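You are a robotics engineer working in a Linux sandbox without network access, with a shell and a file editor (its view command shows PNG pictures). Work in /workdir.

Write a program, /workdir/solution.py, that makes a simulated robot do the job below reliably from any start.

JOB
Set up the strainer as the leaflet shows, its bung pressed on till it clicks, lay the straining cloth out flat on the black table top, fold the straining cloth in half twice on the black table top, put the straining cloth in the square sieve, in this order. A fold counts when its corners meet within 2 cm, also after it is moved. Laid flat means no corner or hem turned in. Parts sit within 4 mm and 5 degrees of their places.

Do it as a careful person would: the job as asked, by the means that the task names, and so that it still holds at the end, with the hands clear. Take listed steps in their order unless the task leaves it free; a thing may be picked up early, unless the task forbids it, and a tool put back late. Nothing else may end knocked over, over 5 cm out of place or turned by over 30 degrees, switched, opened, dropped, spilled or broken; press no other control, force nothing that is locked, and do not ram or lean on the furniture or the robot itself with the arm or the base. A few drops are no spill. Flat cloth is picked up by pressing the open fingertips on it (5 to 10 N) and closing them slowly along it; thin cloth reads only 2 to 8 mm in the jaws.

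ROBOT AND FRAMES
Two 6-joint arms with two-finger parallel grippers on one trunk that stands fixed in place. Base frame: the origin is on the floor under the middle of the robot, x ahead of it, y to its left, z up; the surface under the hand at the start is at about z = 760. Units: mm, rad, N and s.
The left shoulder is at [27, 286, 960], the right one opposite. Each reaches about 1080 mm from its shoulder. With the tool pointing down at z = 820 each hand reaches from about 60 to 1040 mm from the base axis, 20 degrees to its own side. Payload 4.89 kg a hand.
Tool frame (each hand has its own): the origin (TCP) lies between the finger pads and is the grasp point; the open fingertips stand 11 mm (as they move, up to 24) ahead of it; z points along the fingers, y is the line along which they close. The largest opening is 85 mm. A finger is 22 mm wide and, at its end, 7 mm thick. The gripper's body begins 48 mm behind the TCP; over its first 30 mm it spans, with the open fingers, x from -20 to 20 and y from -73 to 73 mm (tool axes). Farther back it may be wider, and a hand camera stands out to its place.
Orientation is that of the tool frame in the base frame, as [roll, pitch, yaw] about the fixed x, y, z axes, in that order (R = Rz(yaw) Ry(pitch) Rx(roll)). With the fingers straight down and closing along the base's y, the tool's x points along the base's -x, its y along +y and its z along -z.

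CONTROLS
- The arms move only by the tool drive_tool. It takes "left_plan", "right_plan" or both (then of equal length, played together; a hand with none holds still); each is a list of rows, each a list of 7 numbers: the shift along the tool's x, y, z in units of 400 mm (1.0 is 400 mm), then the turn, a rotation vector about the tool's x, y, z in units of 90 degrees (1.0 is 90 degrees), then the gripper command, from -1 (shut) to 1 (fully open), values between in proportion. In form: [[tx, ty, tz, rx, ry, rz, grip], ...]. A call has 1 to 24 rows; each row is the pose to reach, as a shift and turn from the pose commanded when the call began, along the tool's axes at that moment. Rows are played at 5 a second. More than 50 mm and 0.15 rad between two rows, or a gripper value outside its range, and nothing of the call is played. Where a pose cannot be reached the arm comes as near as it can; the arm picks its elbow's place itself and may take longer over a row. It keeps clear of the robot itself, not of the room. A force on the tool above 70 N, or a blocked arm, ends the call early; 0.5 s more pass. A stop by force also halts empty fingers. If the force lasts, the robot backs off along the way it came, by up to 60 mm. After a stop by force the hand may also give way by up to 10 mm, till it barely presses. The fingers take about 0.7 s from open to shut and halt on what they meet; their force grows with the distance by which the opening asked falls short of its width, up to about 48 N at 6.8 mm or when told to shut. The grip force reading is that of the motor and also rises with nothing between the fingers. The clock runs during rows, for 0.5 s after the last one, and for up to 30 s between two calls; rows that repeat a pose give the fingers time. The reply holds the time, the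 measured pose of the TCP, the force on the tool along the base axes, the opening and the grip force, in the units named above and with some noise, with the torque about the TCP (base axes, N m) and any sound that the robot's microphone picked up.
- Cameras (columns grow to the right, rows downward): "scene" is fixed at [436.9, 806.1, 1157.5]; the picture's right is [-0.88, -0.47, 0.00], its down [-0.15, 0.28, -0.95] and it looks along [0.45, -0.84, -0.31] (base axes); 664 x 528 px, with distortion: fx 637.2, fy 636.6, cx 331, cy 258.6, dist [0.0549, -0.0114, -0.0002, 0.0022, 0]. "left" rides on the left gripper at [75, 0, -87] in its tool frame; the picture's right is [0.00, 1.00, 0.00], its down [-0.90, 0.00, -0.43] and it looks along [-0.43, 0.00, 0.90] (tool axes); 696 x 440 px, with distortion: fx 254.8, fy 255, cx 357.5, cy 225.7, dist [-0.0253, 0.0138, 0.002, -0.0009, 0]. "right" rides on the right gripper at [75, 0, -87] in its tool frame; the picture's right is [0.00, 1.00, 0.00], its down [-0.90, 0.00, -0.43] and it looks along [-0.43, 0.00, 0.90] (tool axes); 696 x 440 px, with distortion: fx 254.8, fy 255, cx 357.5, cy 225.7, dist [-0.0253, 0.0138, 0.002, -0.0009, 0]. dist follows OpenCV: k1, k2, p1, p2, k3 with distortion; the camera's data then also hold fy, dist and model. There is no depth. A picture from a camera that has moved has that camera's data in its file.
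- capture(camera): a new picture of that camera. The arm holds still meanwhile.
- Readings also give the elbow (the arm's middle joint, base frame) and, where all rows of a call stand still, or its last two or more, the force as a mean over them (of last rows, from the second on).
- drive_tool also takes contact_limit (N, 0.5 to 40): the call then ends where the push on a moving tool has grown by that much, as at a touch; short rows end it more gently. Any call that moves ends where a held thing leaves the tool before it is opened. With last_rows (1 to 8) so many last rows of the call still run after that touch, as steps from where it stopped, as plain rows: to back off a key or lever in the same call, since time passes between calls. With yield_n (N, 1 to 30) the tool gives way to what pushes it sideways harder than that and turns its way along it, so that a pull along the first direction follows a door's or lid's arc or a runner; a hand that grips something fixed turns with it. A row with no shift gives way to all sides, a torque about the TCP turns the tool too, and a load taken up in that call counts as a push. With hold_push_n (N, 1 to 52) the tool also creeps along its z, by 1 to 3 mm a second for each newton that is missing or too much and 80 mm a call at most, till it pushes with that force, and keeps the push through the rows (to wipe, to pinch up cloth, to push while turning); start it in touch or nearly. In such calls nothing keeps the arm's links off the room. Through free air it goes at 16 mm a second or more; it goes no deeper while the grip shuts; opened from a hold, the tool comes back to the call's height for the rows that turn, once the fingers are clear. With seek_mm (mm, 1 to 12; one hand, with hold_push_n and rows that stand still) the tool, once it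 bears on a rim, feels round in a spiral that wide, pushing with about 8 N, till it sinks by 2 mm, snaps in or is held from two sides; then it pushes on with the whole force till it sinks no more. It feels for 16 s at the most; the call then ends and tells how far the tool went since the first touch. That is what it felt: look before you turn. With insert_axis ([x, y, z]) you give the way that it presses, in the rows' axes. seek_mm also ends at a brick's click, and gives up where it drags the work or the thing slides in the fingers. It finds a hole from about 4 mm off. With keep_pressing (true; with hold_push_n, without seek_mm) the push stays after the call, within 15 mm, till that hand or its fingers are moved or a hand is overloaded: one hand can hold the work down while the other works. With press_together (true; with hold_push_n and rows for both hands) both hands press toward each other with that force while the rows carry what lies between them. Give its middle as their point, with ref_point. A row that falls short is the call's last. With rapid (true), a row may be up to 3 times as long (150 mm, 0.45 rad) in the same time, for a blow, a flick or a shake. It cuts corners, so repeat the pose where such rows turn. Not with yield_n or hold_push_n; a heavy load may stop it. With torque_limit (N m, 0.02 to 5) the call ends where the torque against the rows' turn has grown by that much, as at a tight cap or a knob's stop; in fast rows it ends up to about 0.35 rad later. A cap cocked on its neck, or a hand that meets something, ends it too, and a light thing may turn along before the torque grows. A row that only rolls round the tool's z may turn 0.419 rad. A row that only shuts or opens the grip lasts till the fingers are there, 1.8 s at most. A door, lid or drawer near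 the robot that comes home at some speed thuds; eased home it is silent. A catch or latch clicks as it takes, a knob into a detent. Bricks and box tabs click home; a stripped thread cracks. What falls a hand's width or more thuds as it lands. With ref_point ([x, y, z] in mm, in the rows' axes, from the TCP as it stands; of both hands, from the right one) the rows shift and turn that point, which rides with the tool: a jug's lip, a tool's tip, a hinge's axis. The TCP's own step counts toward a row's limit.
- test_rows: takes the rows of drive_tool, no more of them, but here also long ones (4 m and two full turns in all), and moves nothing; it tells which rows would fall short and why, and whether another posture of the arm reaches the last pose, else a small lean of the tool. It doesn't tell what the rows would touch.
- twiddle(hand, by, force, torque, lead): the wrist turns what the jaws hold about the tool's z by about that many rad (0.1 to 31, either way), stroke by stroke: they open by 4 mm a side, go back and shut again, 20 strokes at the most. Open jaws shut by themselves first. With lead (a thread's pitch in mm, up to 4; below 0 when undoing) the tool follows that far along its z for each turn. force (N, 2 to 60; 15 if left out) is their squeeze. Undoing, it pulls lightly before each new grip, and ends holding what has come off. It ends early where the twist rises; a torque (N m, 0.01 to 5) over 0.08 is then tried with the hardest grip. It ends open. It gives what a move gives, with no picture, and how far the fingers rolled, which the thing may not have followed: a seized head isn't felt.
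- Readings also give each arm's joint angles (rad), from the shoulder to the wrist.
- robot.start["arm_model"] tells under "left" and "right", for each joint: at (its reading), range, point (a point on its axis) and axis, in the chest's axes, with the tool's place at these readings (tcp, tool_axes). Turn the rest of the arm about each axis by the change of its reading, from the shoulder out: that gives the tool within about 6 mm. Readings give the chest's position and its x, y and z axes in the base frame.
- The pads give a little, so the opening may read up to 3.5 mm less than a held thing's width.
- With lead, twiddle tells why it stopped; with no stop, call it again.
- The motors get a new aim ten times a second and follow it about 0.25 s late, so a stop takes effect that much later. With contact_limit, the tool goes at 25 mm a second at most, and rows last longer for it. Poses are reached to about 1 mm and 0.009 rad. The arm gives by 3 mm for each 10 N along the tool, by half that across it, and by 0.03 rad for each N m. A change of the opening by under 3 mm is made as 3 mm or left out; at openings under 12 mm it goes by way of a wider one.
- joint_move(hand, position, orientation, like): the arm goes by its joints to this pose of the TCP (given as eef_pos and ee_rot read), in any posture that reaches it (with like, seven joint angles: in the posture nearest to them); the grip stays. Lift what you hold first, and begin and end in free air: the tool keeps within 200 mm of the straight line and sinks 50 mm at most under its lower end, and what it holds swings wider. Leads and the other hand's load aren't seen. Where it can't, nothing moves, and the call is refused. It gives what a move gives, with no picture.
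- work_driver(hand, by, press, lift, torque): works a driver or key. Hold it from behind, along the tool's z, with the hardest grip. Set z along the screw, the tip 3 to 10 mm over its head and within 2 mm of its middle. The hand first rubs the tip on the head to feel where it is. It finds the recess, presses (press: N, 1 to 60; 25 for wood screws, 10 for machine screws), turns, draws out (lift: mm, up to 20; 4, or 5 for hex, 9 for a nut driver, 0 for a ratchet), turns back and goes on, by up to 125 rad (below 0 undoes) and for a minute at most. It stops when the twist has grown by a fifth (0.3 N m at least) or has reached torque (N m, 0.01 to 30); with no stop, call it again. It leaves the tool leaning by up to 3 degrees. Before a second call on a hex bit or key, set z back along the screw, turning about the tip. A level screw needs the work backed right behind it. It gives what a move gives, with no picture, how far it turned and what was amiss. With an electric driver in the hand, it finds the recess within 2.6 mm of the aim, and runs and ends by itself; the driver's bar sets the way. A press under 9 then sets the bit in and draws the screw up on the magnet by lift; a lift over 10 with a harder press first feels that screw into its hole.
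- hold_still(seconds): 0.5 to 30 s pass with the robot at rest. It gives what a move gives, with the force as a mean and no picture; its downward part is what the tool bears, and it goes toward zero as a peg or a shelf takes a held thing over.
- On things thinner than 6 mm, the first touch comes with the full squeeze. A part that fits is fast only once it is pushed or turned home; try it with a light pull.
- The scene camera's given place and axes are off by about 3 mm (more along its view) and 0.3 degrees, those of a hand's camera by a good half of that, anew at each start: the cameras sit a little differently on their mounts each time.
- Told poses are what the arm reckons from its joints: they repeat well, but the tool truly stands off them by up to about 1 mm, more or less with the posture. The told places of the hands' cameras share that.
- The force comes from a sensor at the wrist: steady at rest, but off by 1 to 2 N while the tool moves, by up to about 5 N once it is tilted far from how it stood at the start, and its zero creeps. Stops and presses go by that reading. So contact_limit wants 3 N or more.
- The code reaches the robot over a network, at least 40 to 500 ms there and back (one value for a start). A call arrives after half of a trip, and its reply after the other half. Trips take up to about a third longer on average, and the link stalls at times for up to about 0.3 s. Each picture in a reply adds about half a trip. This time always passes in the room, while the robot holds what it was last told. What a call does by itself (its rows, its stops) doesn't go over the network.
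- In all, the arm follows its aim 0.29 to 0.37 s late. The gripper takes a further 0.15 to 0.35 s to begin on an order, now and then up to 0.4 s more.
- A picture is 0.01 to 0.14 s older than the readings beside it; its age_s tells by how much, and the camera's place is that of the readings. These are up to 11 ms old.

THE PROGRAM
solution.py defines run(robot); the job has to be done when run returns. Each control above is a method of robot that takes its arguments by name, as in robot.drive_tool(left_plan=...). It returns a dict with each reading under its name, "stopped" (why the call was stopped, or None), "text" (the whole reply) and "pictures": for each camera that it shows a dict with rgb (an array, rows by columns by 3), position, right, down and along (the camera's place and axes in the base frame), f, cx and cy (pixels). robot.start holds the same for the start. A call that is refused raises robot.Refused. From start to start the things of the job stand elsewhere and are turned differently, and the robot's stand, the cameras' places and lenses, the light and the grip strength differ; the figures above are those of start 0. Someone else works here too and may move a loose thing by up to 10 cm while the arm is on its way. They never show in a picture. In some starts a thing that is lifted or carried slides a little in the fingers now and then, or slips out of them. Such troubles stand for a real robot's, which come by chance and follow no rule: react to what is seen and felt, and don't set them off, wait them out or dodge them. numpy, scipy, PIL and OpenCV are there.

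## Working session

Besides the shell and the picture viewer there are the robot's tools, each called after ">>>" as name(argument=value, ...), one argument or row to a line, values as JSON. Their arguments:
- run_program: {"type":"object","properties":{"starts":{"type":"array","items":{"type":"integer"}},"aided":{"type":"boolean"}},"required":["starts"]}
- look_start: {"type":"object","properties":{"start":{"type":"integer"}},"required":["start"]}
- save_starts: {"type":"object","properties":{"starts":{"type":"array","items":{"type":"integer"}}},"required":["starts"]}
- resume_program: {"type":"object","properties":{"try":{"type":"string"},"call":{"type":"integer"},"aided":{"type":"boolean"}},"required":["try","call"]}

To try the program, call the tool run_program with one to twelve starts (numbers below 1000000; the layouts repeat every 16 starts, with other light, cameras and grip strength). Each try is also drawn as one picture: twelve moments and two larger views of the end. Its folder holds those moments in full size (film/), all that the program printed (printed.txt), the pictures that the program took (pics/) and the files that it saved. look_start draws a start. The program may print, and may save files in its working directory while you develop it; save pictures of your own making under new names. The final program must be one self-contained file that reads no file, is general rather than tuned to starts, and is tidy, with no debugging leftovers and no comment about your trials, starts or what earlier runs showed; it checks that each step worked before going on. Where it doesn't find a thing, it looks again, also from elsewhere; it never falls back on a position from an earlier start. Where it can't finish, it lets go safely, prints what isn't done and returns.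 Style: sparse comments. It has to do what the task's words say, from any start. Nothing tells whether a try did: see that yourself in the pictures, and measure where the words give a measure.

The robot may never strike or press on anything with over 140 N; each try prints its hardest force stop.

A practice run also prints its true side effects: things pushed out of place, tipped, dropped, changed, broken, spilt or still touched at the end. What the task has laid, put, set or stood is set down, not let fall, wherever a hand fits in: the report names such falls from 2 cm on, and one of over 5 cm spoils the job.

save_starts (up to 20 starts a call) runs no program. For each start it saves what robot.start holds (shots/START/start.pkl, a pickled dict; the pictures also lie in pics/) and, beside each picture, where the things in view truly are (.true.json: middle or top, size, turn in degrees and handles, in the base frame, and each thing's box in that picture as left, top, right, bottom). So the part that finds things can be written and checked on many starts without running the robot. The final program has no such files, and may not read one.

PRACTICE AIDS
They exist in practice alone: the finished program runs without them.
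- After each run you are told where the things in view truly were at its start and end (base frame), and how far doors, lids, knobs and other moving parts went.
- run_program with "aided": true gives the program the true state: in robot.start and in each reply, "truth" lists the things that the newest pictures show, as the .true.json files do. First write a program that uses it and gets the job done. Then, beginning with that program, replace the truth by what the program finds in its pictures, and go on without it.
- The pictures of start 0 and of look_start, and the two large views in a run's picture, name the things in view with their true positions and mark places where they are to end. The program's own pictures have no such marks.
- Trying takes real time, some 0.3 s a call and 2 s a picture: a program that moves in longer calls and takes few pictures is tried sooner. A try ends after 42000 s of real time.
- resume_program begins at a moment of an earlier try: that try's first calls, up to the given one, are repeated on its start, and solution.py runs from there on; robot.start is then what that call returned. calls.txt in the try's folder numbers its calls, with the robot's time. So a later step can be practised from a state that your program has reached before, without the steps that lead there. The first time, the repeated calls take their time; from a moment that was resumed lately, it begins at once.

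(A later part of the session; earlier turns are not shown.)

```bash
cd /workdir; cat dev/e_arms.py; cat dev/g_outline.py; cat dev/y_run.py dev/z_dev.py; cat dev/mk.sh dev/m18.py dev/m8.py dev/t.py
```

```text
# ---------------------------------------------------------------- the arms

def gripper_points(opening):
    """Points on the skin of the gripper and its camera, in the tool's frame."""
    w, tip = opening / 2, tip_length(opening)
    layers = [(tip, 11, w, w + 7), (tip - 22, 12, w, w + 14), (tip - 44, 16, w, w + 26), (tip - 62, 20, 0, max(w + 31, 52))]
    points = [[x, s * y, z] for z, half, inner, outer in layers for s in (-1, 1)
              for x in (-half, 0, half) for y in np.linspace(inner, outer, 3)]
    ring = np.array([toward(a) for a in np.arange(12) * np.pi / 6])
    camera = box_corners((50, 75, 98), (-24, 0, 24), (-72, -115))
    return np.vstack([points, ring * 44 - UP * 75, ring * 46 - UP * 140, ring * 62 - UP * 200, camera])


class Arms:
    def __init__(self, robot, table):
        self.robot, self.table = robot, table
        self.now = robot.start
        self.asked = {h: 85.0 if self.width(h) > 83 else self.width(h) for h in HANDS}
        self.mount = {h: np.zeros(6) for h in HANDS}
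        self.load = {h: np.zeros((0, 3)) for h in HANDS}
        self.sounds = ""
        chest = np.array(robot.start["chest position"], float)
        self.base = {h: chest + robot.start["arm_model"][h]["point"][0] for h in HANDS}

    def pos(self, hand):
        return np.array(self.now[hand + "_eef_pos"], float)

    def rot(self, hand):
        return Rotation.from_euler("xyz", self.now[hand + "_ee_rot"]).as_matrix()

    def width(self, hand):
        return self.now[hand + "_gripper_width"]

    def holds(self, hand):
        squeezes = self.asked[hand] == 0 or self.now[hand + "_grasp_force"] > 8
        return squeezes and self.width(hand) > self.asked[hand] + 0.4

    def tip(self, hand):
        return self.pos(hand) + self.rot(hand)[:, 2] * tip_length(self.width(hand))

    def force(self, hand):
        return np.array(self.now[hand + "_ft_force"], float)

    def torque(self, hand):
        return np.array(self.now[hand + "_wrist_torque"], float)

    def look(self, camera):
        pic = self.robot.capture(camera=camera)["pictures"][camera]
        return View(pic, self.width(camera), self.mount[camera]) if camera in HANDS else View(pic)

    def rest(self, seconds=0.5):
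        self.now = self.robot.hold_still(seconds=seconds)

    def azimuth(self, hand, p, R):
        """The direction of the arm's plane."""
        wrist = p - 242 * R[:, 2] - self.base[hand]
        aside = np.arcsin(min(133 / max(norm(wrist[:2]), 1), 1))
        return bearing(wrist) + (aside if hand == "left" else -aside)

    def slack(self, hand, p, R):
        """How many mm, roughly, the pose lies within the arm's reach; below 0 if outside."""
        wrist = p - 242 * R[:, 2] - self.base[hand]
        azimuth = self.azimuth(hand, p, R)
        out, across = toward(azimuth), toward(azimuth + np.pi / 2)
        elbow_side = wrist - 100 * unit(np.cross(R[:, 2], across))
        span = np.hypot(elbow_side @ out, elbow_side[2])
        twist = abs(wrap(heading_of(R) - azimuth))
        shoulder = self.base[OTHER[hand]] - self.base[hand] + [37, 133 if hand == "left" else -133, 0]
        trunk = min(norm(wrist[:2]) - BODY_CLEAR, norm((wrist - shoulder)[:2]) - 150, wrist[0] - 50)
        return min(803 - span, span - 200, trunk, 400 * (2.9 - twist))

    def balls(self, hand, p, R):
        """The hand, wrist and forearm as balls: x, y, z and radius."""
        azimuth = self.azimuth(hand, p, R)
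        out, across = toward(azimuth), toward(azimuth + np.pi / 2)
        wrist = p - 242 * R[:, 2]
        link = wrist - 104 * unit(np.cross(R[:, 2], across))
        cuff = link + across * (135 if hand == "left" else -135)
        reach = cuff - self.base[hand]
        rise = np.arctan2(reach[2], reach @ out) + np.arccos(min((norm(reach) ** 2 + 26961) / (850 * norm(reach)), 1))
        elbow = self.base[hand] + 425 * (out * np.cos(rise) + UP * np.sin(rise))
        camera = p + R @ CAMERA_AT
        parts = [(p + R @ [0, 22, 0], p + R @ [0, -22, 0], 14), (p + R @ [0, 48, -55], p + R @ [0, -48, -55], 26),
                 (camera, camera, 24), (p - 95 * R[:, 2], wrist - 20 * R[:, 2], 43),
                 (wrist, link, 45), (link, cuff, 45), (cuff, elbow, 46)]
        return np.vstack([np.linspace(np.r_[a, r], np.r_[b, r], int(norm(b - a) / 25) + 2) for a, b, r in parts])

    def gap(self, poses):
        """The least distance between the arms; a hand without a pose stays where it is."""
        a, b = (self.balls(h, *poses.get(h, (self.pos(h), self.rot(h)))[:2]) for h in HANDS)
        return float((np.linalg.norm(a[:, None, :3] - b[:, :3], axis=2) - a[:, None, 3] - b[:, 3]).min())

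    def least_gap(self, paths):
        return min(self.gap(dict(zip(paths, poses))) for poses in zip(*paths.values()))

    def clearance(self, p, R, points, heights):
        world = p + points @ R.T
        return float((world[:, 2] - self.table.grid.value(heights, world, TABLE)).min())

    def plans(self, paths):
        plans = {}
        for hand, path in paths.items():
            p0, R0, rotvec, rows = self.pos(hand), self.rot(hand), np.zeros(3), []
            for p, R, opening in path:
                short = Rotation.from_matrix(R0.T @ R).as_rotvec()
                rotvec = min((short, short - 2 * np.pi * unit(short)), key=lambda v, last=rotvec: norm(v - last))
                rows.append(np.r_[R0.T @ (p - p0) / 400, rotvec / (np.pi / 2), np.clip(opening / 42.5 - 1, -1, 1)].tolist())
            plans[hand + "_plan"] = rows
        return plans

    def reaches(self, ways):
        """Whether the hands can go through these waypoints together."""
        paths = self.rows(ways, 40.0, 0.16)
        if self.least_gap(paths) < min(ARM_GAP - 6, self.gap({}) - 1):
            return False
        count = max(len(path) for path in paths.values())
        picks = np.unique(np.linspace(0, count - 1, 24).round().astype(int))
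        try:
            reply = self.robot.test_rows(**self.plans({h: [path[k] for k in picks] for h, path in paths.items()}))
        except self.robot.Refused:
            return False
        return "fall short" not in reply["text"]

    def play(self, paths, **options):
        """Runs lists of (position, rotation, opening). True if a touch ended them."""
        count = max(len(path) for path in paths.values())
        for first in range(0, count, 24):
            part = {hand: [path[min(k, len(path) - 1)] for k in range(first, min(first + 24, count))]
                    for hand, path in paths.items()}
            plans = self.plans(part)
            self.asked.update({hand: rows[-1][2] for hand, rows in part.items()})
            try:
                self.now = self.robot.drive_tool(**plans, **options)
            except self.robot.Refused as refusal:
                self.rest()
                raise Mishap(f"a move was refused: {refusal}")
            self.sounds += " ".join(line for line in self.now["text"].splitlines() if line.startswith("heard"))
            why = self.now["stopped"]
            if why and ("as much as was asked" in why or "seek_mm" in options):
                return True
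            if why:
                raise (Slipped if "left the tool" in why else Mishap)(why)
            for hand, path in paths.items():
                goal = path[min(first + 24, len(path)) - 1][0]
                short = any(key.startswith(hand + " hand out of reach") for key in self.now)
                if short and norm(self.pos(hand) - goal) > (10 if first + 24 >= count else 25):
                    raise Mishap(f"the {hand} hand can't get there")
        return False

    def rows(self, ways, step, angle=0.13):
        """Even rows through each hand's waypoints (position, rotation, opening); None keeps a value."""
        paths = {hand: [] for hand in ways}
        last = {hand: (self.pos(hand), self.rot(hand), self.asked[hand]) for hand in ways}
        for stage in zip(*ways.values()):
            legs, count = {}, 1
            for hand, way in zip(ways, stage):
                p0, R0, _ = last[hand]
                way = (*way, None, None)[:3]
                p, R, opening = (old if new is None else new for old, new in zip(last[hand], way))
                p = np.asarray(p, float)
                a0, a1 = self.azimuth(hand, p0, R0), self.azimuth(hand, p, R)
                swing = wrap(heading_of(R) - a1) - wrap(heading_of(R0) - a0) + wrap(a1 - a0)
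                tilt = Rotation.from_matrix(R0.T @ turn(-UP * swing) @ R).as_rotvec()
                legs[hand], last[hand] = (p0, R0, p, swing, tilt, opening), (p, R, opening)
                count = max(count, norm(p - p0) / step, np.hypot(swing, norm(tilt)) / angle)
            count = int(np.ceil(count))
            for hand, (p0, R0, p, swing, tilt, opening) in legs.items():
                paths[hand] += [(p0 + (p - p0) * f, turn(UP * swing * f) @ R0 @ turn(tilt * f), opening)
                                for f in np.arange(1, count + 1) / count]
        return paths

    def move_all(self, ways, step=44.0, **options):
        return self.play(self.rows(ways, step), **options)

    def move(self, hand, p=None, R=None, opening=None, step=44.0, **options):
        return self.move_all({hand: [(p, R, opening)]}, step, **options)

    def settle(self, hand, p, R):
        for _ in range(3):
            if norm(self.pos(hand) - p) < 0.45 and Rotation.from_matrix(R.T @ self.rot(hand)).magnitude() < 0.0025:
                return
            self.move(hand, p, R)

    def jaws(self, hand, opening):
        self.play({hand: [(self.pos(hand), self.rot(hand), opening)] * 3})

    def route(self, hand, p, R, opening=None, margin=18.0):
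        """Waypoints up, across at the least height that clears everything, and down."""
        p0, R0 = self.pos(hand), self.rot(hand)
        opening = self.asked[hand] if opening is None else opening
        points = np.vstack([gripper_points(max(opening, self.width(hand))), self.load[hand]])
        heights = self.table.heights(margin=12)
        level = self.rows({hand: [(at(p, p0[2]), R)]}, 20.0)[hand]
        z = p0[2] + margin - min(self.clearance(q, Q, points, heights) for q, Q, _ in level + [(p0, R0, 0)])
        if z <= min(p0[2], p[2]):
            return [(p0, R0), (p, R, opening), (p,)]
        return [(at(p0, max(z, p0[2])), R0), (at(p, max(z, p[2])), R, opening), (p,)]

    def travel(self, hand, p, R, opening=None, step=44.0):
        self.give_way(OTHER[hand], p)
        self.move_all({hand: self.route(hand, p, R, opening)}, step)
        if norm(self.pos(hand) - p) > 4:
            self.move(hand, p, R, step=step)
        if norm(self.pos(hand) - p) > 8:
            raise Mishap(f"the {hand} hand doesn't get to its place")

    def home(self, hand):
        return at(self.base[hand] + [380, 40 if hand == "left" else -40, 0], TABLE + 270), down()

    def park(self, hand):
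        if norm(self.pos(hand) - self.home(hand)[0]) > 20:
            self.move_all({hand: self.route(hand, *self.home(hand), margin=40)})

    def part(self):
        """Steps the hands away from each other while the arms are close."""
        heights = self.table.heights(("cloth",), 12)
        steps = [40 * unit(step) for step in itertools.product((-1, 0, 1), (-1, 0, 1), (0, 1)) if any(step)]
        for _ in range(8):
            if self.gap({}) > 2 * ARM_GAP:
                return
            poses = [(hand, self.pos(hand) + step, self.rot(hand)) for hand in HANDS for step in steps]
            free = [(hand, p, R) for hand, p, R in poses
                    if self.slack(hand, p, R) > 0 and self.clearance(p, R, gripper_points(self.width(hand)), heights) > 0]
            with suppress(Mishap, ValueError):
                self.move(*max(free, key=lambda pose: self.gap({pose[0]: pose[1:]})), step=15.0)

    def give_way(self, hand, p):
        """Parks an idle hand that is near where the other one is going."""
        side = 1 if hand == "left" else -1
        inner = min(side * self.pos(hand)[1], side * self.base[hand][1])
        if not self.holds(hand) and inner - max(side * p[1], side * self.pos(OTHER[hand])[1]) < 330:
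            self.park(hand)

    def eye_pose(self, hand, target, heading, height, ahead, lean=0.0):
        """A pose with the camera so far over and behind the target, or as near to that as is safe."""
        heights, points = self.table.heights(margin=12), gripper_points(85)
        inward = unit(at(self.base[hand] - target, 0))
        for back in np.arange(0, 260, 15.0):
            R = down(heading, lean)
            p = target + UP * height - toward(heading) * ahead + inward * back - R @ CAMERA_AT
            if self.slack(hand, p, R) > 0 and self.clearance(p, R, points, heights) > 25:
                return p, R
        return None

    def inspect(self, hand, target, heading, height, ahead, opening=85.0):
        for change in (0, 0.5, -0.5, 1.0, -1.0, np.pi):
            pose = self.eye_pose(hand, np.asarray(target, float)[:3], heading + change, height, ahead)
            if pose is not None:
                self.travel(hand, *pose, opening)
                return self.look(hand)
        raise Mishap(f"the {hand} hand can't look there")



# ---------------------------------------------------------------- the cloth in pictures

def fit_line(points):
    """A point on the line through points, and its direction from the first to the last."""
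    middle = points.mean(0)
    d = np.linalg.svd(points - middle, full_matrices=False)[2][0]
    return middle, d * np.sign(d @ (points[-1] - points[0]))


def cross(a, b):
    return a[..., 0] * b[..., 1] - a[..., 1] * b[..., 0]


def crossing(a, b):
    return a[0] + a[1] * cross(b[0] - a[0], b[1]) / (cross(a[1], b[1]) or 1e-9)


class Corner:
    """A point of the outline where it turns sharply, and how much it looks like one of the cloth's own corners."""

    def __init__(self, outline, index):
        self.index = index
        runs = [outline.stretch(index, index + s * 160) for s in (1, -1)]
        lines = [fit_line(run[3:20]) for run in runs]
        self.tip, self.blunt = outline.points[index], norm(crossing(*lines) - outline.points[index])
        if self.blunt < 12:
            self.tip = (self.tip + crossing(*lines)) / 2
        self.angle = np.degrees(np.arccos(np.clip(lines[0][1] @ lines[1][1], -1, 1)))
        self.hems = [at(d, 0) for _, d in lines]
        self.inward = unit(sum(self.hems))
        self.straight = []
        for run, (middle, d) in zip(runs, lines):
            off = np.abs(cross(run - middle, d)) - 0.08 * np.linalg.norm(run - self.tip, axis=1)
            self.straight.append(outline.SPACING * (3 + np.argmax(np.r_[off[3:] > 1.5, True])))
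        inside = self.tip + np.array([a * lines[0][1] + b * lines[1][1]
                                      for a in range(6, 50, 3) for b in range(6, 56 - a, 3)])
        inside = np.c_[inside, np.full(len(inside), TABLE + 2)]
        levels = [np.log(v.sample(v.grey, inside) + 10) for v in outline.views if v.sees(inside).all()]
< truncated lines 294-386 >
...      ("spread the cloth, fold it twice and put it in the sieve", job.do_cloth)]
    try:
        while steps:
            steps[0][1]()
            del steps[0]
    except GiveUp as trouble:
        print(f"Stopped: {trouble}. Not done: {'; '.join(name for name, _ in steps)}.")
        job.recover()
    else:
        print("The job is done.")


import pickle, builtins, traceback, time, os, re
np.set_printoptions(precision=2, suppress=True, linewidth=200, legacy="1.25")
_S = {"t": 0.0, "n": 0, "meta": [], "calls": 0}
_m = re.search(r"start(\d+)", os.getcwd())
START = int(_m.group(1)) if _m else -1

def print(*a, **k):
    with open("log.txt", "a") as f:
        builtins.print(f"[{_S['calls']} {_S['t']:.0f}s p{_S['n']}]", *a, file=f)
    with open("clock.txt", "a") as f:
        builtins.print(_S['calls'], _S['t'], time.time(), str(a[0])[:20], file=f)

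log = print

class Spy:
    def __init__(self, robot):
        self._r, self.start, self.Refused = robot, robot.start, robot.Refused
        self.truth = robot.start.get("truth")
        if "arm_model" not in self.start or "left_eef_pos" not in self.start:
            self.start = dict(self.hold_still(seconds=0.5))
            self.start["arm_model"] = {"left": {"point": [[60, 420, 0]]}, "right": {"point": [[60, -420, 0]]}}
    def __getattr__(self, name):
        f = getattr(self._r, name)
        def call(**k):
            r = f(**k)
            _S["calls"] += 1
            _S["t"] = r.get("time", _S["t"])
            if name == "capture":
                self.truth = r.get("truth"); self.pic = r["pictures"][k["camera"]]
            extra = [l for l in r["text"].split("\n") if not l.startswith(("left_", "right_", "chest", "time", "taken", "stops so far")) and "as much as was" not in l and "joints allow" not in l and "every row" not in l]
            if len(extra) == 1 and extra[0].startswith("stops so far") and "|" not in extra[0]: extra = []
            if extra: print("   >>", " | ".join(extra)[:130 if name == "test_rows" else 300])
            return r
        return call

_look = Arms.look
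def _look2(self, camera):
    v = _look(self, camera)
    _S["n"] += 1
    pic = {k: x for k, x in self.robot.pic.items() if k != "rgb"}
    _S["meta"].append(dict(pic=pic, cam=camera, opening=self.width(camera) if camera in HANDS else None, mount=self.mount.get(camera),
                           truth=self.robot.truth, call=_S["calls"], tag=_S.pop("tag", None), now={k: x for k, x in self.now.items() if k not in ("pictures", "text", "truth", "arm_model")}))
    pickle.dump(_S["meta"], open("meta.pkl", "wb"))
    v.truth = self.robot.truth
    for t in v.truth or []:
        if t["name"] == "straining cloth" and _S.get("cloth"):
            K = np.array(t["own_corners"])
            print("   truth", K.astype(int).tolist(), t["top_z"], t["lies_open"], np.linalg.norm(K - np.roll(K, -1, 0), axis=1).astype(int))
    return v
Arms.look = _look2

def peek(job, tag=None):
    _S["tag"] = tag
    v = job.arms.look("scene")
    t = [t for t in v.truth or [] if t["name"] == "straining cloth"]
    return np.array(t[0]["own_corners"]) if t else None

def tip_log(job, tag):
    arms = job.arms
    if not job.arms.robot.start.get("truth") and not job.arms.robot.truth: return
    _S["cloth"] = False; K = peek(job); _S["cloth"] = True
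    if K is None: return
    if tag.startswith("ease"):
        _S["ref"] = {h: (arms.tip(h), unit(at(arms.tip(h) - arms.tip(OTHER[h]), 0)), int(np.argmin(np.linalg.norm(K - arms.tip(h), axis=1)))) for h in HANDS}
    log("TIPS", tag, [(h[0], [round((K[k] - p) @ o), round((K[k] - p) @ job.crease), round(K[k][2] - TABLE)], round((arms.tip(h) - p) @ o), round(arms.tip(h)[2] - TABLE), round(job.spots[h].opening)) for h, (p, o, k) in _S["ref"].items()])

def state(job, *cams):
    a = job.arms
    cloth = _S.get("cloth"); _S["cloth"] = False
    K = peek(job, "state")
    for h in cams:
        _S["tag"] = "grip"; a.look(h)
    _S["cloth"] = cloth
    hands = [(round(a.width(h), 1), (a.tip(h) - UP * TABLE).round().astype(int).tolist()) for h in HANDS]
    if K is None: return hands
    return hands, (K - UP * TABLE).round().astype(int).tolist(), "gap", int(max(norm(p - q) for p in K for q in K))

_recover = Bench.recover
def _recover2(self):
    _S["mishaps"] = _S.get("mishaps", 0) + 1
    if _S["mishaps"] > _S.get("cap", 12): raise RuntimeError("dev cap")
    _recover(self)
Bench.recover = _recover2

_do_cloth = Job.do_cloth
def _do_cloth2(job):
    _S["cloth"] = True; _S["mishaps"] = 0; print("ASSEMBLED")
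    pickle.dump(dict(table=job.table.__dict__ | {"grid": None}, pan=job.pan, sieve=job.sieve, mount=job.arms.mount), open("state.pkl", "wb"))
    _do_cloth(job); print("FINISHED", peek(job))
Job.do_cloth = _do_cloth2
main = run

def run(robot):
    try:
        main(Spy(robot))
    except BaseException:
        print(traceback.format_exc())
        builtins.print(traceback.format_exc().splitlines()[-1])

#!/bin/bash
cd /workdir; cat dev/[a-y]_*.py dev/z_dev.py $(for m in "$@"; do echo dev/$m.py; done) > solution.py; python3 -m py_compile solution.py && date

def close(job, q, hand="left"):
    job.arms.park(OTHER[hand]); _S["tag"] = "close"
    job.arms.inspect(hand, at(q, TABLE), 0.0, 170, 70)

def look(job):
    o = job.see_cloth(); c, b, s = o.quad()
    log("quad", c.round().tolist(), side_lengths(c).round(), b.round(), round(s, 1), round(o.area / CLOTH_SIDE ** 2, 3), o.cut.mean())
    return o, c, b

def main(robot):
    job = resumed(robot)
    job.table.things.pop("cloth", None); job.cloth = np.array([520.0, 60.0, TABLE])
    EXP(job)

CLOTH_ROUNDS = 22
import sys,glob,json,pickle,time
sys.path.insert(0,'/workdir/dev')
for _f in sorted(glob.glob('/workdir/dev/[a-y]_*.py')): exec(compile(open(_f).read(),_f,'exec'))
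from mont import mont
_S={}
np.set_printoptions(precision=2,suppress=True,linewidth=200)
def load(f,mount=None,opening=85):
    d=pickle.load(open(f,'rb'))
    pic,r=d[0],d[1]
    if len(d)>2:
        opening=d[2]
        if mount is None: mount=d[3]
    v=View(pic,None if pic['rgb'].shape[0]==528 else opening,mount);v.reply=r
    return v
def things(r,name): return [t for t in r['truth'] if t['name']==name and 'centre' in t]
def bgr(v): return v.rgb[...,::-1].copy()
def dots(im,px,col=(0,0,255),r=1):
    for p in np.atleast_2d(px):
        if np.isfinite(p).all(): cv2.circle(im,(int(p[0]*16),int(p[1]*16)),r*16,col,-1,cv2.LINE_AA,4)
    return im
class Run:
    def __init__(s,d):
        s.d=d if '/' in d else glob.glob(f'/workdir/runs/{d}')[0]
        s.meta=pickle.load(open(s.d+'/meta.pkl','rb'));s.files=sorted(glob.glob(s.d+'/pics/*.png'),key=lambda f:int(f.split('/')[-1].split('_')[0]))[-len(s.meta):]
    def __len__(s): return len(s.meta)
    def __getitem__(s,n):
        n=n-1 if n>0 else n
        m=s.meta[n];pic=dict(m['pic']);pic['rgb']=cv2.imread(s.files[n])[...,::-1]
        v=View(pic,m['opening'],m['mount']);v.meta=m;v.truth=m['truth'];return v
    def show(s,ns,out='/workdir/tmp/a.png',cols=3,scale=.7):
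        ims=[]
        for n in ns:
            im=cv2.imread(s.files[n-1 if n>0 else n]);cv2.putText(im,f'p{n}',(5,22),0,.8,(0,255,255),2);ims.append(im)
        mont(ims,out,cols,scale)
def topview(v,c,half=230,step=1.6,z=762):
    g=Grid((c[0]-half,c[1]-half),(c[0]+half,c[1]+half),step)
    im=np.ascontiguousarray(v.sample(v.rgb,g.plane(z))[::-1,::-1,::-1])
    to=lambda xy:(np.array(g.shape)-1-g.cell(xy))[...,::-1]
    return im,to
def sheet(pattern,tags,out='/workdir/tmp/a.png',cols=6,half=230,step=1.8,centre=None):
    ims=[]
    runs=sorted(glob.glob('/workdir/runs/'+pattern),key=lambda d:(d.split('/')[-1][:3],int(d.split('start')[-1])))
    for tag in tags:
        for d in runs:
            r=Run(d)
            for n,m in enumerate(r.meta):
                if m.get('tag')==tag:
                    v=r[n+1];t=[t for t in (v.truth or []) if t['name']=='straining cloth']
                    if m['cam']=='scene':
                        c=v.project(np.array(t[0]['centre'])).astype(int);s=int(half/step)
                        im=cv2.getRectSubPix(bgr(v),(2*s,2*s),(float(c[0]),float(c[1])))
                    else:
                        im,to=topview(v,t[0]['centre'] if t else centre,half,step)
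                        for i,k in enumerate(t[0]['own_corners'] if t else []):
                            p=to(v.on_plane(v.project(np.array(k)),762));dots(im,p,(0,0,255),2);cv2.putText(im,str(i),(int(p[0])+3,int(p[1])-3),0,.45,(255,0,0),1)
                    cv2.putText(im,f"{d.split('start')[-1]} {tag} p{n+1}",(3,14),0,.45,(0,255,255),1);ims.append(im)
    mont(ims,out,cols,1)
def table_of(r):
    views=[r[n] for n in range(1,5)]
    b=Bench.__new__(Bench);b.table=Table();t=b.table
    pan=search_pan(views);t.find_top(views);t.find_board(views);t.find_leaflet(views);b.set_pan(pan);t.trim_top()
    return t
def cloth_truth(v):
    t=[t for t in (v.truth or []) if t['name']=='straining cloth']
    return t[0] if t else None
def story(d,out='/workdir/tmp/a.png',cols=6,step=2.2,first=1,half=250,ret=False):
    r=Run(d);ims=[];last=None
    for n,m in enumerate(r.meta):
        if n+1<first or not m.get('tag'): continue
        v=r[n+1];t=cloth_truth(v)
        if t is None: continue
        im,to=topview(v,t['centre'],half,step)
        for i,k in enumerate(t['own_corners']):
            p=to(v.on_plane(v.project(np.array(k)),762));dots(im,p,(0,0,255),2);cv2.putText(im,str(i),(int(p[0])+3,int(p[1])-3),0,.45,(255,0,0),1)
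        cv2.putText(im,f"{d.split('start')[-1]} {m['tag']} p{n+1} {t['lies_open']}",(3,14),0,.45,(0,255,255),1);ims.append(im)
    if ret: return ims
    mont(ims,out,cols,1)
def stories(run,starts,cols=9,step=2.6,half=220,out='/workdir/tmp/a.png'):
    ims=[]
    for s in starts:
        r=Run(f'{run}_start{s}');a=[];last=None
        for n,m in enumerate(r.meta):
            if m.get('tag') not in ('see','sieve'): continue
            v=r[n+1];t=cloth_truth(v)
            if t is None: continue
            K=np.array(t['own_corners'])
            if last is not None and np.abs(K-last).max()<4: continue
            last=K
            im,to=topview(v,t['centre'],half,step)
            for i,k in enumerate(K):
                p=to(v.on_plane(v.project(k),762));dots(im,p,(0,0,255),2);cv2.putText(im,str(i),(int(p[0])+3,int(p[1])-3),0,.4,(255,0,0),1)
            cv2.putText(im,f"{s} p{n+2} {t['lies_open']}",(3,12),0,.4,(0,255,255),1);a.append(im)
        if a: ims+=a+[np.zeros_like(a[0])]*((-len(a))%cols)
    mont(ims,out,cols,1)
import os
def fake_job(d):
    """A Job with the table of a run, and a robot that only records."""
    r=Run(d);st=pickle.load(open(r.d+'/state.pkl','rb')) if os.path.exists(r.d+'/state.pkl') else None
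    class Rb:
        class Refused(Exception): pass
        start=dict(r.meta[-1]['now'],arm_model={"left": {"point": [[60, 420, 0]]}, "right": {"point": [[60, -420, 0]]}})
        def test_rows(s,**k): return {'text':''}
    job=Job(Rb())
    if st:
        job.table.__dict__.update(st['table']|{'grid':job.table.grid});job.pan,job.sieve=st['pan'],st['sieve'];job.table.edge=job.table.grid.xy[job.table.top][:,0].min()-4
    return r,job
def flats(runs,lo=0.9,hi=2):
    for d in runs:
        r,job=fake_job(d)
        if job.sieve is None: continue
        for n,m in enumerate(r.meta):
            if m.get('tag')=='see' and m['cam']=='left' and n+1<len(r):
                t=cloth_truth(r[n+1])
                if t and lo<t['lies_open']<hi:
                    job.cloth=at(t['centre'],TABLE);o=job.outline_in([r[n+1],r[n+2]])
                    if o: yield d,n+1,r,job,o,t
def crops(d,ns=None,size=240,out='/workdir/tmp/a.png',cols=4,px=340):
    r=Run(d);ims=[]
    for n in ns or range(1,len(r)+1):
        v=r[n];t=cloth_truth(v)
        if t is None: continue
        c=v.project(np.array(t['centre']))
        im=cv2.resize(cv2.getRectSubPix(bgr(v),(size,size),(float(c[0]),float(c[1]))),(px,px),interpolation=cv2.INTER_CUBIC);cv2.putText(im,f"p{n} {v.meta.get('tag')}",(3,14),0,.5,(0,255,255),1);ims.append(im)
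    mont(ims,out,cols,1)
def tipcrops(d,ns,size=130,px=260,cols=5,out='/workdir/tmp/a.png'):
    r=Run(d);ims=[]
    for n in ns:
        v=r[n];t=cloth_truth(v);K=np.array(t['own_corners']);c=v.project(K.mean(0))
        im=cv2.resize(cv2.getRectSubPix(bgr(v),(size,size),(float(c[0]),float(c[1]))),(px,px),interpolation=cv2.INTER_CUBIC)
        for i,k in enumerate(K):
            p=(v.project(k)-c)*px/size+px/2;dots(im,p,(0,0,255),2);cv2.putText(im,str(i),(int(p[0])+3,int(p[1])-3),0,.4,(255,0,0),1)
        cv2.putText(im,f"p{n} {v.meta.get('tag')}",(3,14),0,.5,(0,255,255),1);ims.append(im)
    mont(ims,out,cols,1)
log=print
LAYOUTS={0:'086_start80',1:'086_start81',2:'086_start82',3:'086_start83',4:'079_start68',5:'086_start85',6:'079_start70',7:'071_start55',8:'079_start72',9:'079_start73',11:'079_start75',12:'084_start44',14:'059_start46',15:'086_start95'}
def peek(*a): return None
tip_log=state=peek
LAYOUTS.update({10:'096_start106',13:'096_start109',1:'096_start97',2:'096_start98',9:'096_start105',12:'096_start108'})
def kin_job(d):
    """A Job whose arms just go where they are told; job.worst keeps the least slack, gap and clearance."""
    r,job=fake_job(d);arms=job.arms;job.worst={};job.span=270
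    job.table.things.pop('cloth',None)
    if hasattr(job,'mark_heads'): job.mark_heads()
    def put(h,p,R,w):
        arms.now=dict(arms.now);arms.now[h+'_eef_pos']=list(p);arms.now[h+'_ee_rot']=list(Rotation.from_matrix(R).as_euler('xyz'))
        arms.now[h+'_gripper_width']=max(w,4.0);arms.asked[h]=w;arms.now[h+'_grasp_force']=40
    def note(k,v):
        import inspect
        fn=[f.function for f in inspect.stack() if f.function in ('reach_for','hang_pair','lay','fold','scoop','carry_in','smooth','unpinch','press','withdraw','draw_out','see_cloth','touch')]
        key=(k,fn[0] if fn else '?');job.worst[key]=min(job.worst.get(key,1e9),v)
    def play(paths,**o):
        H=job.table.heights(('cloth','board'));H[H<=TABLE]-=50;n=max(map(len,paths.values()));w=dict(slack=1e9,gap=1e9,clear=1e9);hit=False
        for k in range(n):
            for h,path in paths.items():
                p,R,op=path[min(k,len(path)-1)];put(h,p,R,op)
                w['slack']=min(w['slack'],arms.slack(h,p,R));w['clear']=min(w['clear'],arms.clearance(p,R,gripper_points(op),H))
            w['gap']=min(w['gap'],arms.gap({}))
            if o.get('contact_limit')==3.5 and norm(arms.tip('left')-arms.tip('right'))>job.span: hit=True;break
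            if o.get('contact_limit')==4 and min(arms.clearance(arms.pos(h),arms.rot(h),gripper_points(arms.asked[h]),H*0+TABLE) for h in paths)<0: hit=True;break
        for k,v in w.items(): note(k,v)
        return hit
    arms.play=play;arms.rest=lambda *a:None
    for h in HANDS: put(h,*arms.home(h),85.0)
    return job
def bad(job):
    out={k:round(v) for k,v in job.worst.items() if v<{'slack':0,'gap':22,'clear':0}[k[0]]};job.worst.clear();return out
```

```bash
cd /workdir; sed -n 225,565p dev/h_cloth.py
```

```text
    def spaced(self, stages):
        """Waypoints through stages of (fingertips, rotations), with the least lean that keeps the arms apart."""
        for lean in np.arange(0, 0.65, 0.1):
            poses = [self.apart(*stage, lean) for stage in stages]
            if min(self.arms.gap(pose) for pose in poses) > ARM_GAP:
                break
        return {hand: [pose[hand] for pose in poses] for hand in HANDS}

    def hang_pair(self, start, way, most):
        """Lifts the cloth to hang from both hands at start, taut and across the way. Returns their grips."""
        arms = self.arms
        span = norm(arms.tip("left") - arms.tip("right")) - 8
        middle = (arms.tip("left") + arms.tip("right")) / 2
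        line = unit(at(arms.tip("left") - arms.tip("right"), 0))
        across = np.cross(UP, way) * np.sign(np.cross(UP, way)[1])
        swing = wrap(bearing(across) - bearing(line))
        swings = {}
        for h, s in zip(HANDS, (1, -1)):
            now, there = arms.azimuth(h, arms.pos(h), arms.rot(h)), arms.azimuth(h, start + s * across * 100, down())
            twist = wrap(heading_of(arms.rot(h)) - now) + wrap(now - there)
            swings[h] = np.clip(twist + swing + wrap(bearing(-s * line) - bearing(self.spots[h].hem)), -2.6, 2.6) - twist

        def stage(carried, lifted, turned, span):
            centre = at(middle + (start - middle) * carried, middle[2] + (start[2] - middle[2]) * lifted)
            return ({h: centre + s * turn(UP * swing * turned) @ line * span / 2 for h, s in zip(HANDS, (1, -1))},
                    {h: down(heading_of(arms.rot(h)) + swings[h] * turned) for h in HANDS})

        early = np.interp(middle[0] - start[0], [100, 250], [0, 0.4])
        shares = (early, 0.6, 0), (0.5, 0.8, 0.25), (0.7, 1, 0.5), (0.85, 1, 0.75), (1, 1, 1)
        taut = stage(1, 1, 1, max(most, span + 20))
        ways = self.spaced([stage(*share, span) for share in shares] + [taut])
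        arms.move_all({h: way[:-1] for h, way in ways.items()}, 20.0)
        self.check_hold(HANDS)
        if not arms.move_all({h: way[-1:] for h, way in ways.items()}, 3.0, contact_limit=3.5) and most > CLOTH_SIDE:
            raise Slipped("the cloth doesn't come taut between the hands")
        span = norm(arms.tip("left") - arms.tip("right")) - 6
        log("span", span)
        peek(self, "hang")
        return {h: (s * across * span / 2, taut[1][h]) for h, s in zip(HANDS, (1, -1))}

    @staticmethod
    def swing(hang):
        """Stages (behind its end, height) of a lay that swings the cloth back first, so that no hem is tucked under."""
        back, top = 0.73 * hang + 98, 1.1 * hang + 21
        return [(0.46 * hang + 36, top), (back, top), (back, top), (back - 105, top - 85),
                (0.45 * hang - 30, 0.75 * hang - 68), (0.15 * hang + 12, 0.2 * hang), (0, 5)]

    @staticmethod
    def over_edge(hang, edge):
        """Stages of a lay that draws the cloth in over the table's edge, which lies so far behind its end."""
        return [(edge - 170, hang + 26), (edge + 45, hang + 26), (edge + 45, hang - 80), (edge - 150, 95), (55, 42), (0, 5)]

    def lay(self, grips, runways, lead, stages, first_lean, rapid=True):
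        """Lays the hanging cloth on the best runway along which the hands stay clear of things. They end so far beyond its middle."""
        arms, heights = self.arms, self.obstacles()
        points = {h: np.vstack([gripper_points(0), gripper_points(46) - self.stills[h] * 46]) for h in HANDS}
        for scale, runway in sorted(itertools.product((1, 0.85, 0.7), runways), key=lambda o: -o[1].score - 250 * o[0]):
            end, steps = runway.centre + runway.way * lead, stages(runway)
            spin = turn(UP * wrap(bearing(runway.way) - bearing(runways[0].way)))
            leans = np.interp(range(len(steps)), [2, len(steps) - 1], [first_lean, runway.lean])
            ways = self.spaced([({h: end - runway.way * behind + UP * height + spin @ offset * scale for h, (offset, _) in grips.items()},
                                 {h: turn(np.cross(UP, runway.way) * lean) @ spin @ R for h, (_, R) in grips.items()})
                                for (behind, height), lean in zip(steps, leans)])
            if all(arms.slack(h, p - R @ self.stills[h] * 46, R) > -6 for h, (*_, (p, R)) in ways.items()) and all(
                    arms.clearance(p, R, points[h], heights) > 0 for h, path in arms.rows(ways, 25.0, 1).items() for p, R, _ in path[::-1]):
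                break
        else:
            raise Mishap("no room to lay the cloth down")
        log("lay", end[:2].round(), runway.way[:2], scale, round(runways[0].score - runway.score), runway.lean)
        self.cloth, self.crease = runway.centre, runway.way
        arms.move_all({hand: way[:1] for hand, way in ways.items()}, 20.0)
        arms.rest(1.0)
        self.check_hold(HANDS)
        if rapid:
            arms.play(arms.rows({hand: way[1:-1] for hand, way in ways.items()}, 149.0, 0.44), rapid=True)
        else:
            arms.move_all({hand: way[1:-1] for hand, way in ways.items()}, 16.0)
        arms.move_all({hand: way[-1:] for hand, way in ways.items()}, 12.0)
        self.check_hold(HANDS)

    def draw_out(self, hand):
        """Draws the cloth out long from one hand, which brings a corner out at its far end."""
        arms = self.arms
        arms.move(OTHER[hand], at(arms.pos(OTHER[hand]), max(arms.pos(OTHER[hand])[2], TABLE + 150)), opening=50.0)
        arms.park(OTHER[hand])
        side = 1 if hand == "left" else -1
        runway = self.runways((440, 200), 110, side * np.radians([120, 140, 100, 160, 80, 60]))[0]
        self.cloth, way = runway.centre, runway.way
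        end, path = self.cloth + way * 170, []
        for behind, height, lean in ((490, 430, 0.8), (360, 350, 0.8), (32, 26, 0), (0, 6, 0)):
            R = turn(np.cross(UP, way) * lean) @ down(bearing(-way))
            path.append((on_tips(end - way * behind + UP * height, R), R))
        arms.move(hand, at((2 * arms.pos(hand) + path[0][0]) / 3, max(arms.pos(hand)[2], TABLE + 280)), step=25.0)
        arms.move_all({hand: path[:1]}, 25.0)
        self.check_hold([hand])
        arms.move_all({hand: path[1:]}, 18.0)
        self.unpinch([hand])

    def put_cloth_down(self):
        arms = self.arms
        hands = [h for h in HANDS if arms.holds(h)]
        if len(hands) == 1:
            self.draw_out(hands[0])
        elif hands:
            middle = (arms.tip("left") + arms.tip("right")) / 2
            offsets = {h: at(arms.tip(h) - middle, 0) for h in hands}
            self.cloth = self.runways(2 * np.abs(offsets["left"][:2]) + 160, 10, [0.0], middle[:2])[0].centre
            arms.move_all({h: [(at(arms.pos(h) + self.cloth - middle, arms.pos(h)[2]),),
                               (on_tips(self.cloth + offsets[h] + UP * 20, arms.rot(h)),)] for h in hands}, 20.0)
            self.unpinch(hands)

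    def recover(self):
        if self.sieve is not None:
            self.setbacks += 1
            try:
                self.arms.rest()
                self.put_cloth_down()
            except Mishap as mishap:
                print("while setting the cloth down:", mishap)
        super().recover()

    # ------------------------------------------------------------ spreading

    def corner_spots(self, corner, held, hand, shallow):
        """Pinches at a corner with their ridge along one of its hems, where the cloth folds most readily.

        A shallow pinch takes only the layer that juts out farthest."""
        hem, side = corner.hems[held], corner.hems[1 - held]
        deep = np.interp(corner.quality, [0.1, 0.4], [5, 0]) + min(self.setbacks, 2) * 3
        tip = at(corner.tip, TABLE)
        if shallow:
            return [Spot(tip + hem * 30 + side * 1, side, 36, hem, hem, hand=hand)]
        return [Spot(tip + hem * (25 + deep) + side * (14 + deep), side, 36 + deep, hem, hem, hand=hand),
                Spot(tip + hem * (20 + deep) + side * (25 + deep), hem, 38 + deep, hem, cost=4, hand=hand)]

    def hem_spots(self, corner, hem):
        """Pinches at a corner and near the end of a stretch of the outline that begins there."""
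        middle, d = fit_line(hem[-22:-4])
        side = np.array([-d[1], d[0]]) * np.sign(cross(hem[12] - hem[0], corner.inward))
        first = at(corner.tip, TABLE) + corner.inward * 30
        second = at(middle + d * max(0, 150 - norm(middle - corner.tip)) + side * 22, TABLE)
        line = unit(second - first)
        return [[Spot(first, line, 38, line)], [Spot(second, -line, 38, -line)]]

    def lay_sheet(self, inward):
        """Lays out what both hands have pinched, drawing it toward the robot or away from it."""
        yaws = np.pi * inward + np.radians([0, 8, -8, 16, -16, 25, -25])
        near = (520.0 if inward else self.table.edge + 230, 30.0)
        runways = self.runways((CLOTH_SIDE, CLOTH_SIDE), 80 if inward else 150, yaws, near)
        best, lead, hang = runways[0], CLOTH_SIDE / 2 - 14, CLOTH_SIDE - 18

        def stages(runway):
            return self.swing(hang) if inward else self.over_edge(hang, lead + (runway.centre[0] - self.table.edge) / runway.way[0])

        behind, height = stages(best)[0]
        grips = self.hang_pair(best.centre + best.way * (lead - behind) + UP * height, best.way, 420)
        hang += np.clip(0.4 * (205 - 2 * norm(grips["left"][0])), 0, 50)
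        self.lay(grips, runways, lead, stages, 0.3 if inward else 0.5, inward)
        tips = [self.arms.tip(h) for h in HANDS]
        self.held, self.brushed = [tip + unit(tip - other) * 30 for tip, other in (tips, tips[::-1])], not inward
        self.unpinch(HANDS)

    def lift_off(self):
        self.arms.move_all({h: [(self.arms.pos(h) + UP * 12,), (self.arms.pos(h) + UP * 50, None, 20.0)] for h in HANDS}, 10.0)

    def smooth(self, corners):
        """Strokes opposite corners apart with the fingertips."""
        arms = self.arms
        for a, b in ((corners[0], corners[2]), (corners[1], corners[3])):
            d = at(unit(b - a), 0)
            pull = np.clip((CLOTH_SIDE * np.sqrt(2) - norm(b - a)) / 2 + 4, 6, 18)
            poses = self.reach_for([[Spot(at(q, TABLE) + e * depth, d, 0.0, cost=depth / 8, stroke=-e * pull) for depth in (32, 55, 80)]
                                    for q, e in ((a, d), (b, -d))])
            self.touch(poses)
            outward = {h: unit(at(arms.pos(h) - arms.pos(OTHER[h]), 0)) for h in HANDS}
            arms.play({h: [(arms.pos(h) + outward[h] * x, arms.rot(h), 0.0) for x in np.r_[0, 0, np.arange(0, pull + 1, 3)]]
                       for h in HANDS}, hold_push_n=4)
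            self.lift_off()

    def turn_out(self, corner, opposite, depth):
        """One hand pins the cloth. The other sweeps just over it, turns back a tip folded in so deep, and pats its crease."""
        arms = self.arms
        d = at(unit(corner - opposite), 0)
        start = Spot(at(corner, TABLE) - d * (2 * depth + 26), np.cross(UP, d), 0.0, stroke=d * (depth + 31))
        pins = [Spot(at(opposite, TABLE) + d * x, ridge, 0.0) for x in (60, 120) for ridge in (d, start.ridge)]
        self.touch(self.reach_for([[start], pins]))
        hand = next(h for h in HANDS if self.spots[h] is start)
        p, pin = arms.pos(hand), arms.pos(OTHER[hand]) - UP * 1.2
        stops = [(p + d * x + UP * z,) for x, z in ((0, 2.5), (depth + 31, 2.5), (depth + 31, -1.5), (depth + 31, -1.5))]
        arms.move_all({hand: stops, OTHER[hand]: [(pin,)] * len(stops)}, 5.0)
        self.lift_off()

    def best_pair(self, outline, corners):
        """The two corners most likely to be the ends of one hem, anticlockwise, and how likely that is.

        A hem from which the cloth can be drawn over the table's edge is preferred, for that brushes out what is tucked under."""
        def merit(a, b):
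            arc, sag = outline.between(a, b)
            shape = np.interp(norm(a.tip - b.tip), [120, 220, 325, 350], [0, 1, 1, 0]) * np.interp(sag, [14, 60], [1, 0.3])
            return shape * np.interp(arc, [180, 275, 298, 335, 380], [0.2, 0.35, 1, 1, 0.4]) * (a.quality + 0.06) * (b.quality + 0.06)

        def preference(pair):
            return merit(*pair) * np.interp(unit(pair[1].tip - pair[0].tip)[1], [-0.6, -0.3], [0.3, 1])

        pair = max(((a, b) for a, b in itertools.permutations(corners, 2) if outline.steps(a, b) > 0), key=preference, default=None)
        return pair, merit(*pair) if pair else 0.0

    def spread(self, outline):
        """One round of work on a cloth that isn't flat yet. Rounds that gain nothing make the next ones try other ways."""
        corners, blunt, _ = outline.quad()
        shortest, area = side_lengths(corners).min(), outline.area / CLOTH_SIDE ** 2
        if shortest > max(272, self.smoothed + 4) and area > 0.86 and blunt.max() < 10.5:
            self.smoothed = shortest
            log("ACT smooth")
            return self.smooth(corners)
        k = int(np.argmax(blunt))
        if self.brushed and shortest > 295 and 8 < blunt[k] < 22 and corners[k, 0] < self.cloth[0]:
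            self.brushed, self.allowance = False, 2.0
            log("ACT sweep")
            return self.turn_out(corners[k], corners[k - 2], blunt[k])
        found = outline.corners()
        if not found:
            raise Mishap("no corner of the cloth shows")
        if not self.widest - 0.2 < area < self.widest + 0.05:
            self.widest, self.stalls = area, 0
        elif not self.setbacks:
            self.widest, self.stalls = max(self.widest, area), self.stalls + 1
        doubled = self.stalls > 0 and area < 0.7
        for c in found:
            c.quality *= np.exp(self.rng.normal() * 0.15 * (1 + 3 * self.setbacks + min(self.stalls, 4)))
            if any(norm(c.tip - q[:2]) < 45 for q in self.held):
                c.quality *= 0.3 if doubled else 1 if self.stalls else 2
        self.smoothed, self.allowance, self.brushed = 0.0, 0.0, False

        pair, merit = self.best_pair(outline, found)
        corner, hem = max(((c, outline.hem(c, s)) for c in found for s in (1, -1)),
                          key=lambda o: o[0].quality * min(norm(o[1][-1] - o[0].tip), 240))
        log("corners", [(c.tip.astype(int).tolist(), round(c.quality, 2)) for c in found], merit, norm(hem[-1] - corner.tip))
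        plans = []
        if merit > 0.03:
            shallow = doubled and not self.setbacks
            plans.append([self.corner_spots(c, k, HANDS[1 - k], shallow) for k, c in enumerate(pair)])
        if corner.quality > 0.15 and norm(hem[-1] - corner.tip) > 110 + 25 * self.setbacks:
            plans.append(self.hem_spots(corner, hem))
        log("ACT", ("pair" if merit > 0.03 else "hem" if plans else "bulge") + f" st{self.stalls}", len(plans))
        corner = max(found, key=lambda c: (c.quality + 0.02) * norm(c.tip - outline.middle))
        plans += [self.hem_spots(corner, outline.to_bulge(corner, self.rng)) for _ in range(3)]
        single = [[Spot(at(c.tip, TABLE) + c.inward * 30, c.inward, 40, cost=-5 * c.quality) for c in found]]
        poses = self.reach_for(*([single] if self.stalls % 5 == 4 else plans + [single]))
        self.pinch(poses)
        self.held = []
        if len(poses) == 1:
            return self.draw_out(*poses)
        # Drawn toward the side on which its held hem lies, the cloth keeps the same face up.
        left, right = (self.spots[h].place[:2] for h in HANDS)
        self.lay_sheet(bool(cross(left - right, (left + right) / 2 - outline.points.mean(0)) > 0))

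    # ------------------------------------------------------------ folding

    def fold_once(self, corners, blunt):
        """Takes the cloth by the middles of two opposite sides, and lays it down doubled. The hands keep their hold."""
        middles, plans = [at((corners[k - 1] + corners[k]) / 2, TABLE) for k in range(4)], []
        for k in sorted(range(4), key=lambda k: middles[k][1] + 6 * blunt[k - 1])[:2]:
            d = unit(middles[k - 2] - middles[k])
            # The right hand's camera faces the middle, which leaves its wrist room for turning the cloth over.
            plans.append([[Spot(middles[k - 2] - d * GRIP_IN, -d, 38, -d)], [Spot(middles[k] + d * GRIP_IN, d, 38, d, flips=(np.pi,))]])
        self.pinch(self.reach_for(*plans, orders=[HANDS]))
        yaws = np.pi + np.radians([0, 10, -10, 20, -20, 30, -30])
        runways = self.runways((CLOTH_SIDE / 2 + 24, CLOTH_SIDE), 60, yaws, (500.0, 60.0), (0.7, 0.55, 0.4, 0.25), 30)
        lead, stages = CLOTH_SIDE / 4 - 14.5, self.swing(CLOTH_SIDE / 2 - 13)
        heights = self.obstacles()
        for runway in runways:
            runway.score -= self.turning_cost(runway.centre + runway.way * lead, -runway.way, heights)
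        runways.sort(key=lambda runway: -runway.score)
        best = runways[0]
        grips = self.hang_pair(best.centre + best.way * (lead - stages[0][0]) + UP * stages[0][1], best.way, CLOTH_SIDE - 20)
        self.lay(grips, runways, lead, lambda runway: stages, 0.1)

    def fits(self, hand, poses, opening, heights):
        return all(self.arms.slack(hand, p, R) > 0 and self.arms.clearance(p, R, gripper_points(opening), heights) > 0 for p, R in poses)

    @staticmethod
    def tracing(held, corner, along, slant, lean):
        """Both hands' waypoints for getting the left one's lower finger under the raised edge, and along it to the corner.

        The right hand leans aside, and the left one enters with its pads parallel to the sloping cloth."""
        inward, raised = np.cross(UP, along), held + turn(UP * bearing(along)) @ RAISED
        edge = at(raised - inward * GRIP_IN, TABLE + 1.5)
        end = corner - along * 29 + inward * 19 + UP * 1.5
        ways = {h: [] for h in HANDS}
        for tip, roll, top, tilt in ((edge + along * 45 - inward * 30 + UP * 80, 0.4, raised, 0.6),
                                     (edge + along * 8 - inward * 18 + UP * 25, 0.7, raised, 0.6),
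                                     (edge + along * 8 - inward * 18, 0.7, raised, 0.6),
                                     (edge + along * 8 + inward * 16, 0.7, raised, 0.6),
                                     ((edge + inward * 16 + end) / 2, 0.2, raised, 0.5),
                                     (end, 0.0, held + along * 4 + inward * 3 + UP * 27, 0.0)):
            R, Q = slanted(inward, slant, roll), turn(-along * tilt) @ down(bearing(-inward), roll=lean + tilt / 6)
            ways["left"].append((on_lower_tip(tip, R, 44), R))
            ways["right"].append((top + inward * 7 * tilt - Q[:, 2] * tip_length(0), Q))
        return ways

    def tracing_slants(self, held, corner, along, heights):
        """The greatest slants, left and right, with which the hands can meet at the doubled cloth's right edge, or None."""
        for lean, slant in itertools.product((0.7, 0.55), (0.8, 0.7, 0.6)):
            ways = self.tracing(held, corner, along, slant, lean)
            rolled = ways["right"][-1][1] @ turn(UP * np.pi)
            landing = on_tips(held + np.cross(UP, along) * (CLOTH_SIDE - 2 * GRIP_IN) - along * 30 + UP * 32, rolled), rolled
            if (self.fits("left", ways["left"][2:], 44, heights) and self.fits("right", ways["right"][-3:] + [landing], 0, heights)
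                    and self.arms.least_gap({h: way[2:] for h, way in ways.items()}) > 10):
                return slant, lean
        return None

    def page_turn(self, tips, middle, along, first, Q, heights):
        """Waypoints that take the fingertips over to the other side of the middle and draw them off, and the left hand's last slant.

        That slant is 0 where there is no room. The right hand, which stands at Q, rolls round its fingers."""
        inward = np.cross(UP, along)
        stages = [(0.12, 42, 0.4, 0), (0.35, 88, 1.15, 0), (0.57, 104, 1.8, 0), (0.8, 76, 2.45, 0), (0.96, 32, 2.95, 0),
                  (1, 6, np.pi, 0), (1, 19, np.pi, 18), (1, 32, np.pi, 30), (1, 95, np.pi, 30)]
        for last in (0.8, 0.6, 0.4, 0.25):
            ways = {h: [] for h in HANDS}
            for share, height, angle, off in stages:
                turned = slanted(inward, np.clip(np.pi / 2 - angle, -last, first)), turn(-Q[:, 2] * angle) @ Q
                for hand, R, shift in zip(HANDS, turned, (inward * off, along * (5 * np.sin(angle) - 6 * share - off))):
                    tip = at(tips[hand], TABLE + height) + inward * share * (2 * (middle - tips[hand]) @ inward - 2)
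                    ways[hand].append((on_tips(tip + shift, R), R))
            if all(self.fits(h, ways[h][4:], 18, heights) for h in HANDS):
                return ways, last
        return ways, 0.0

    def turning_cost(self, middle, along, heights):
        """How awkward the second fold would be with the middle of the first one there."""
        inward = np.cross(UP, along)
        held = middle - inward * (CLOTH_SIDE / 2 - GRIP_IN)
        slants = self.tracing_slants(held, held + along * HEM_OUT - inward * GRIP_IN, along, heights)
        if slants is None:
            return 400
        tips = {"left": held + along * (HEM_OUT - 29), "right": held}
        _, last = self.page_turn(tips, middle, along, slants[0], down(bearing(-inward), roll=slants[1]), heights)
        return 150 * (0.8 - slants[0]) + 70 * (0.7 - slants[1]) + 40 * (0.8 - last) + 300 * (not last)
```

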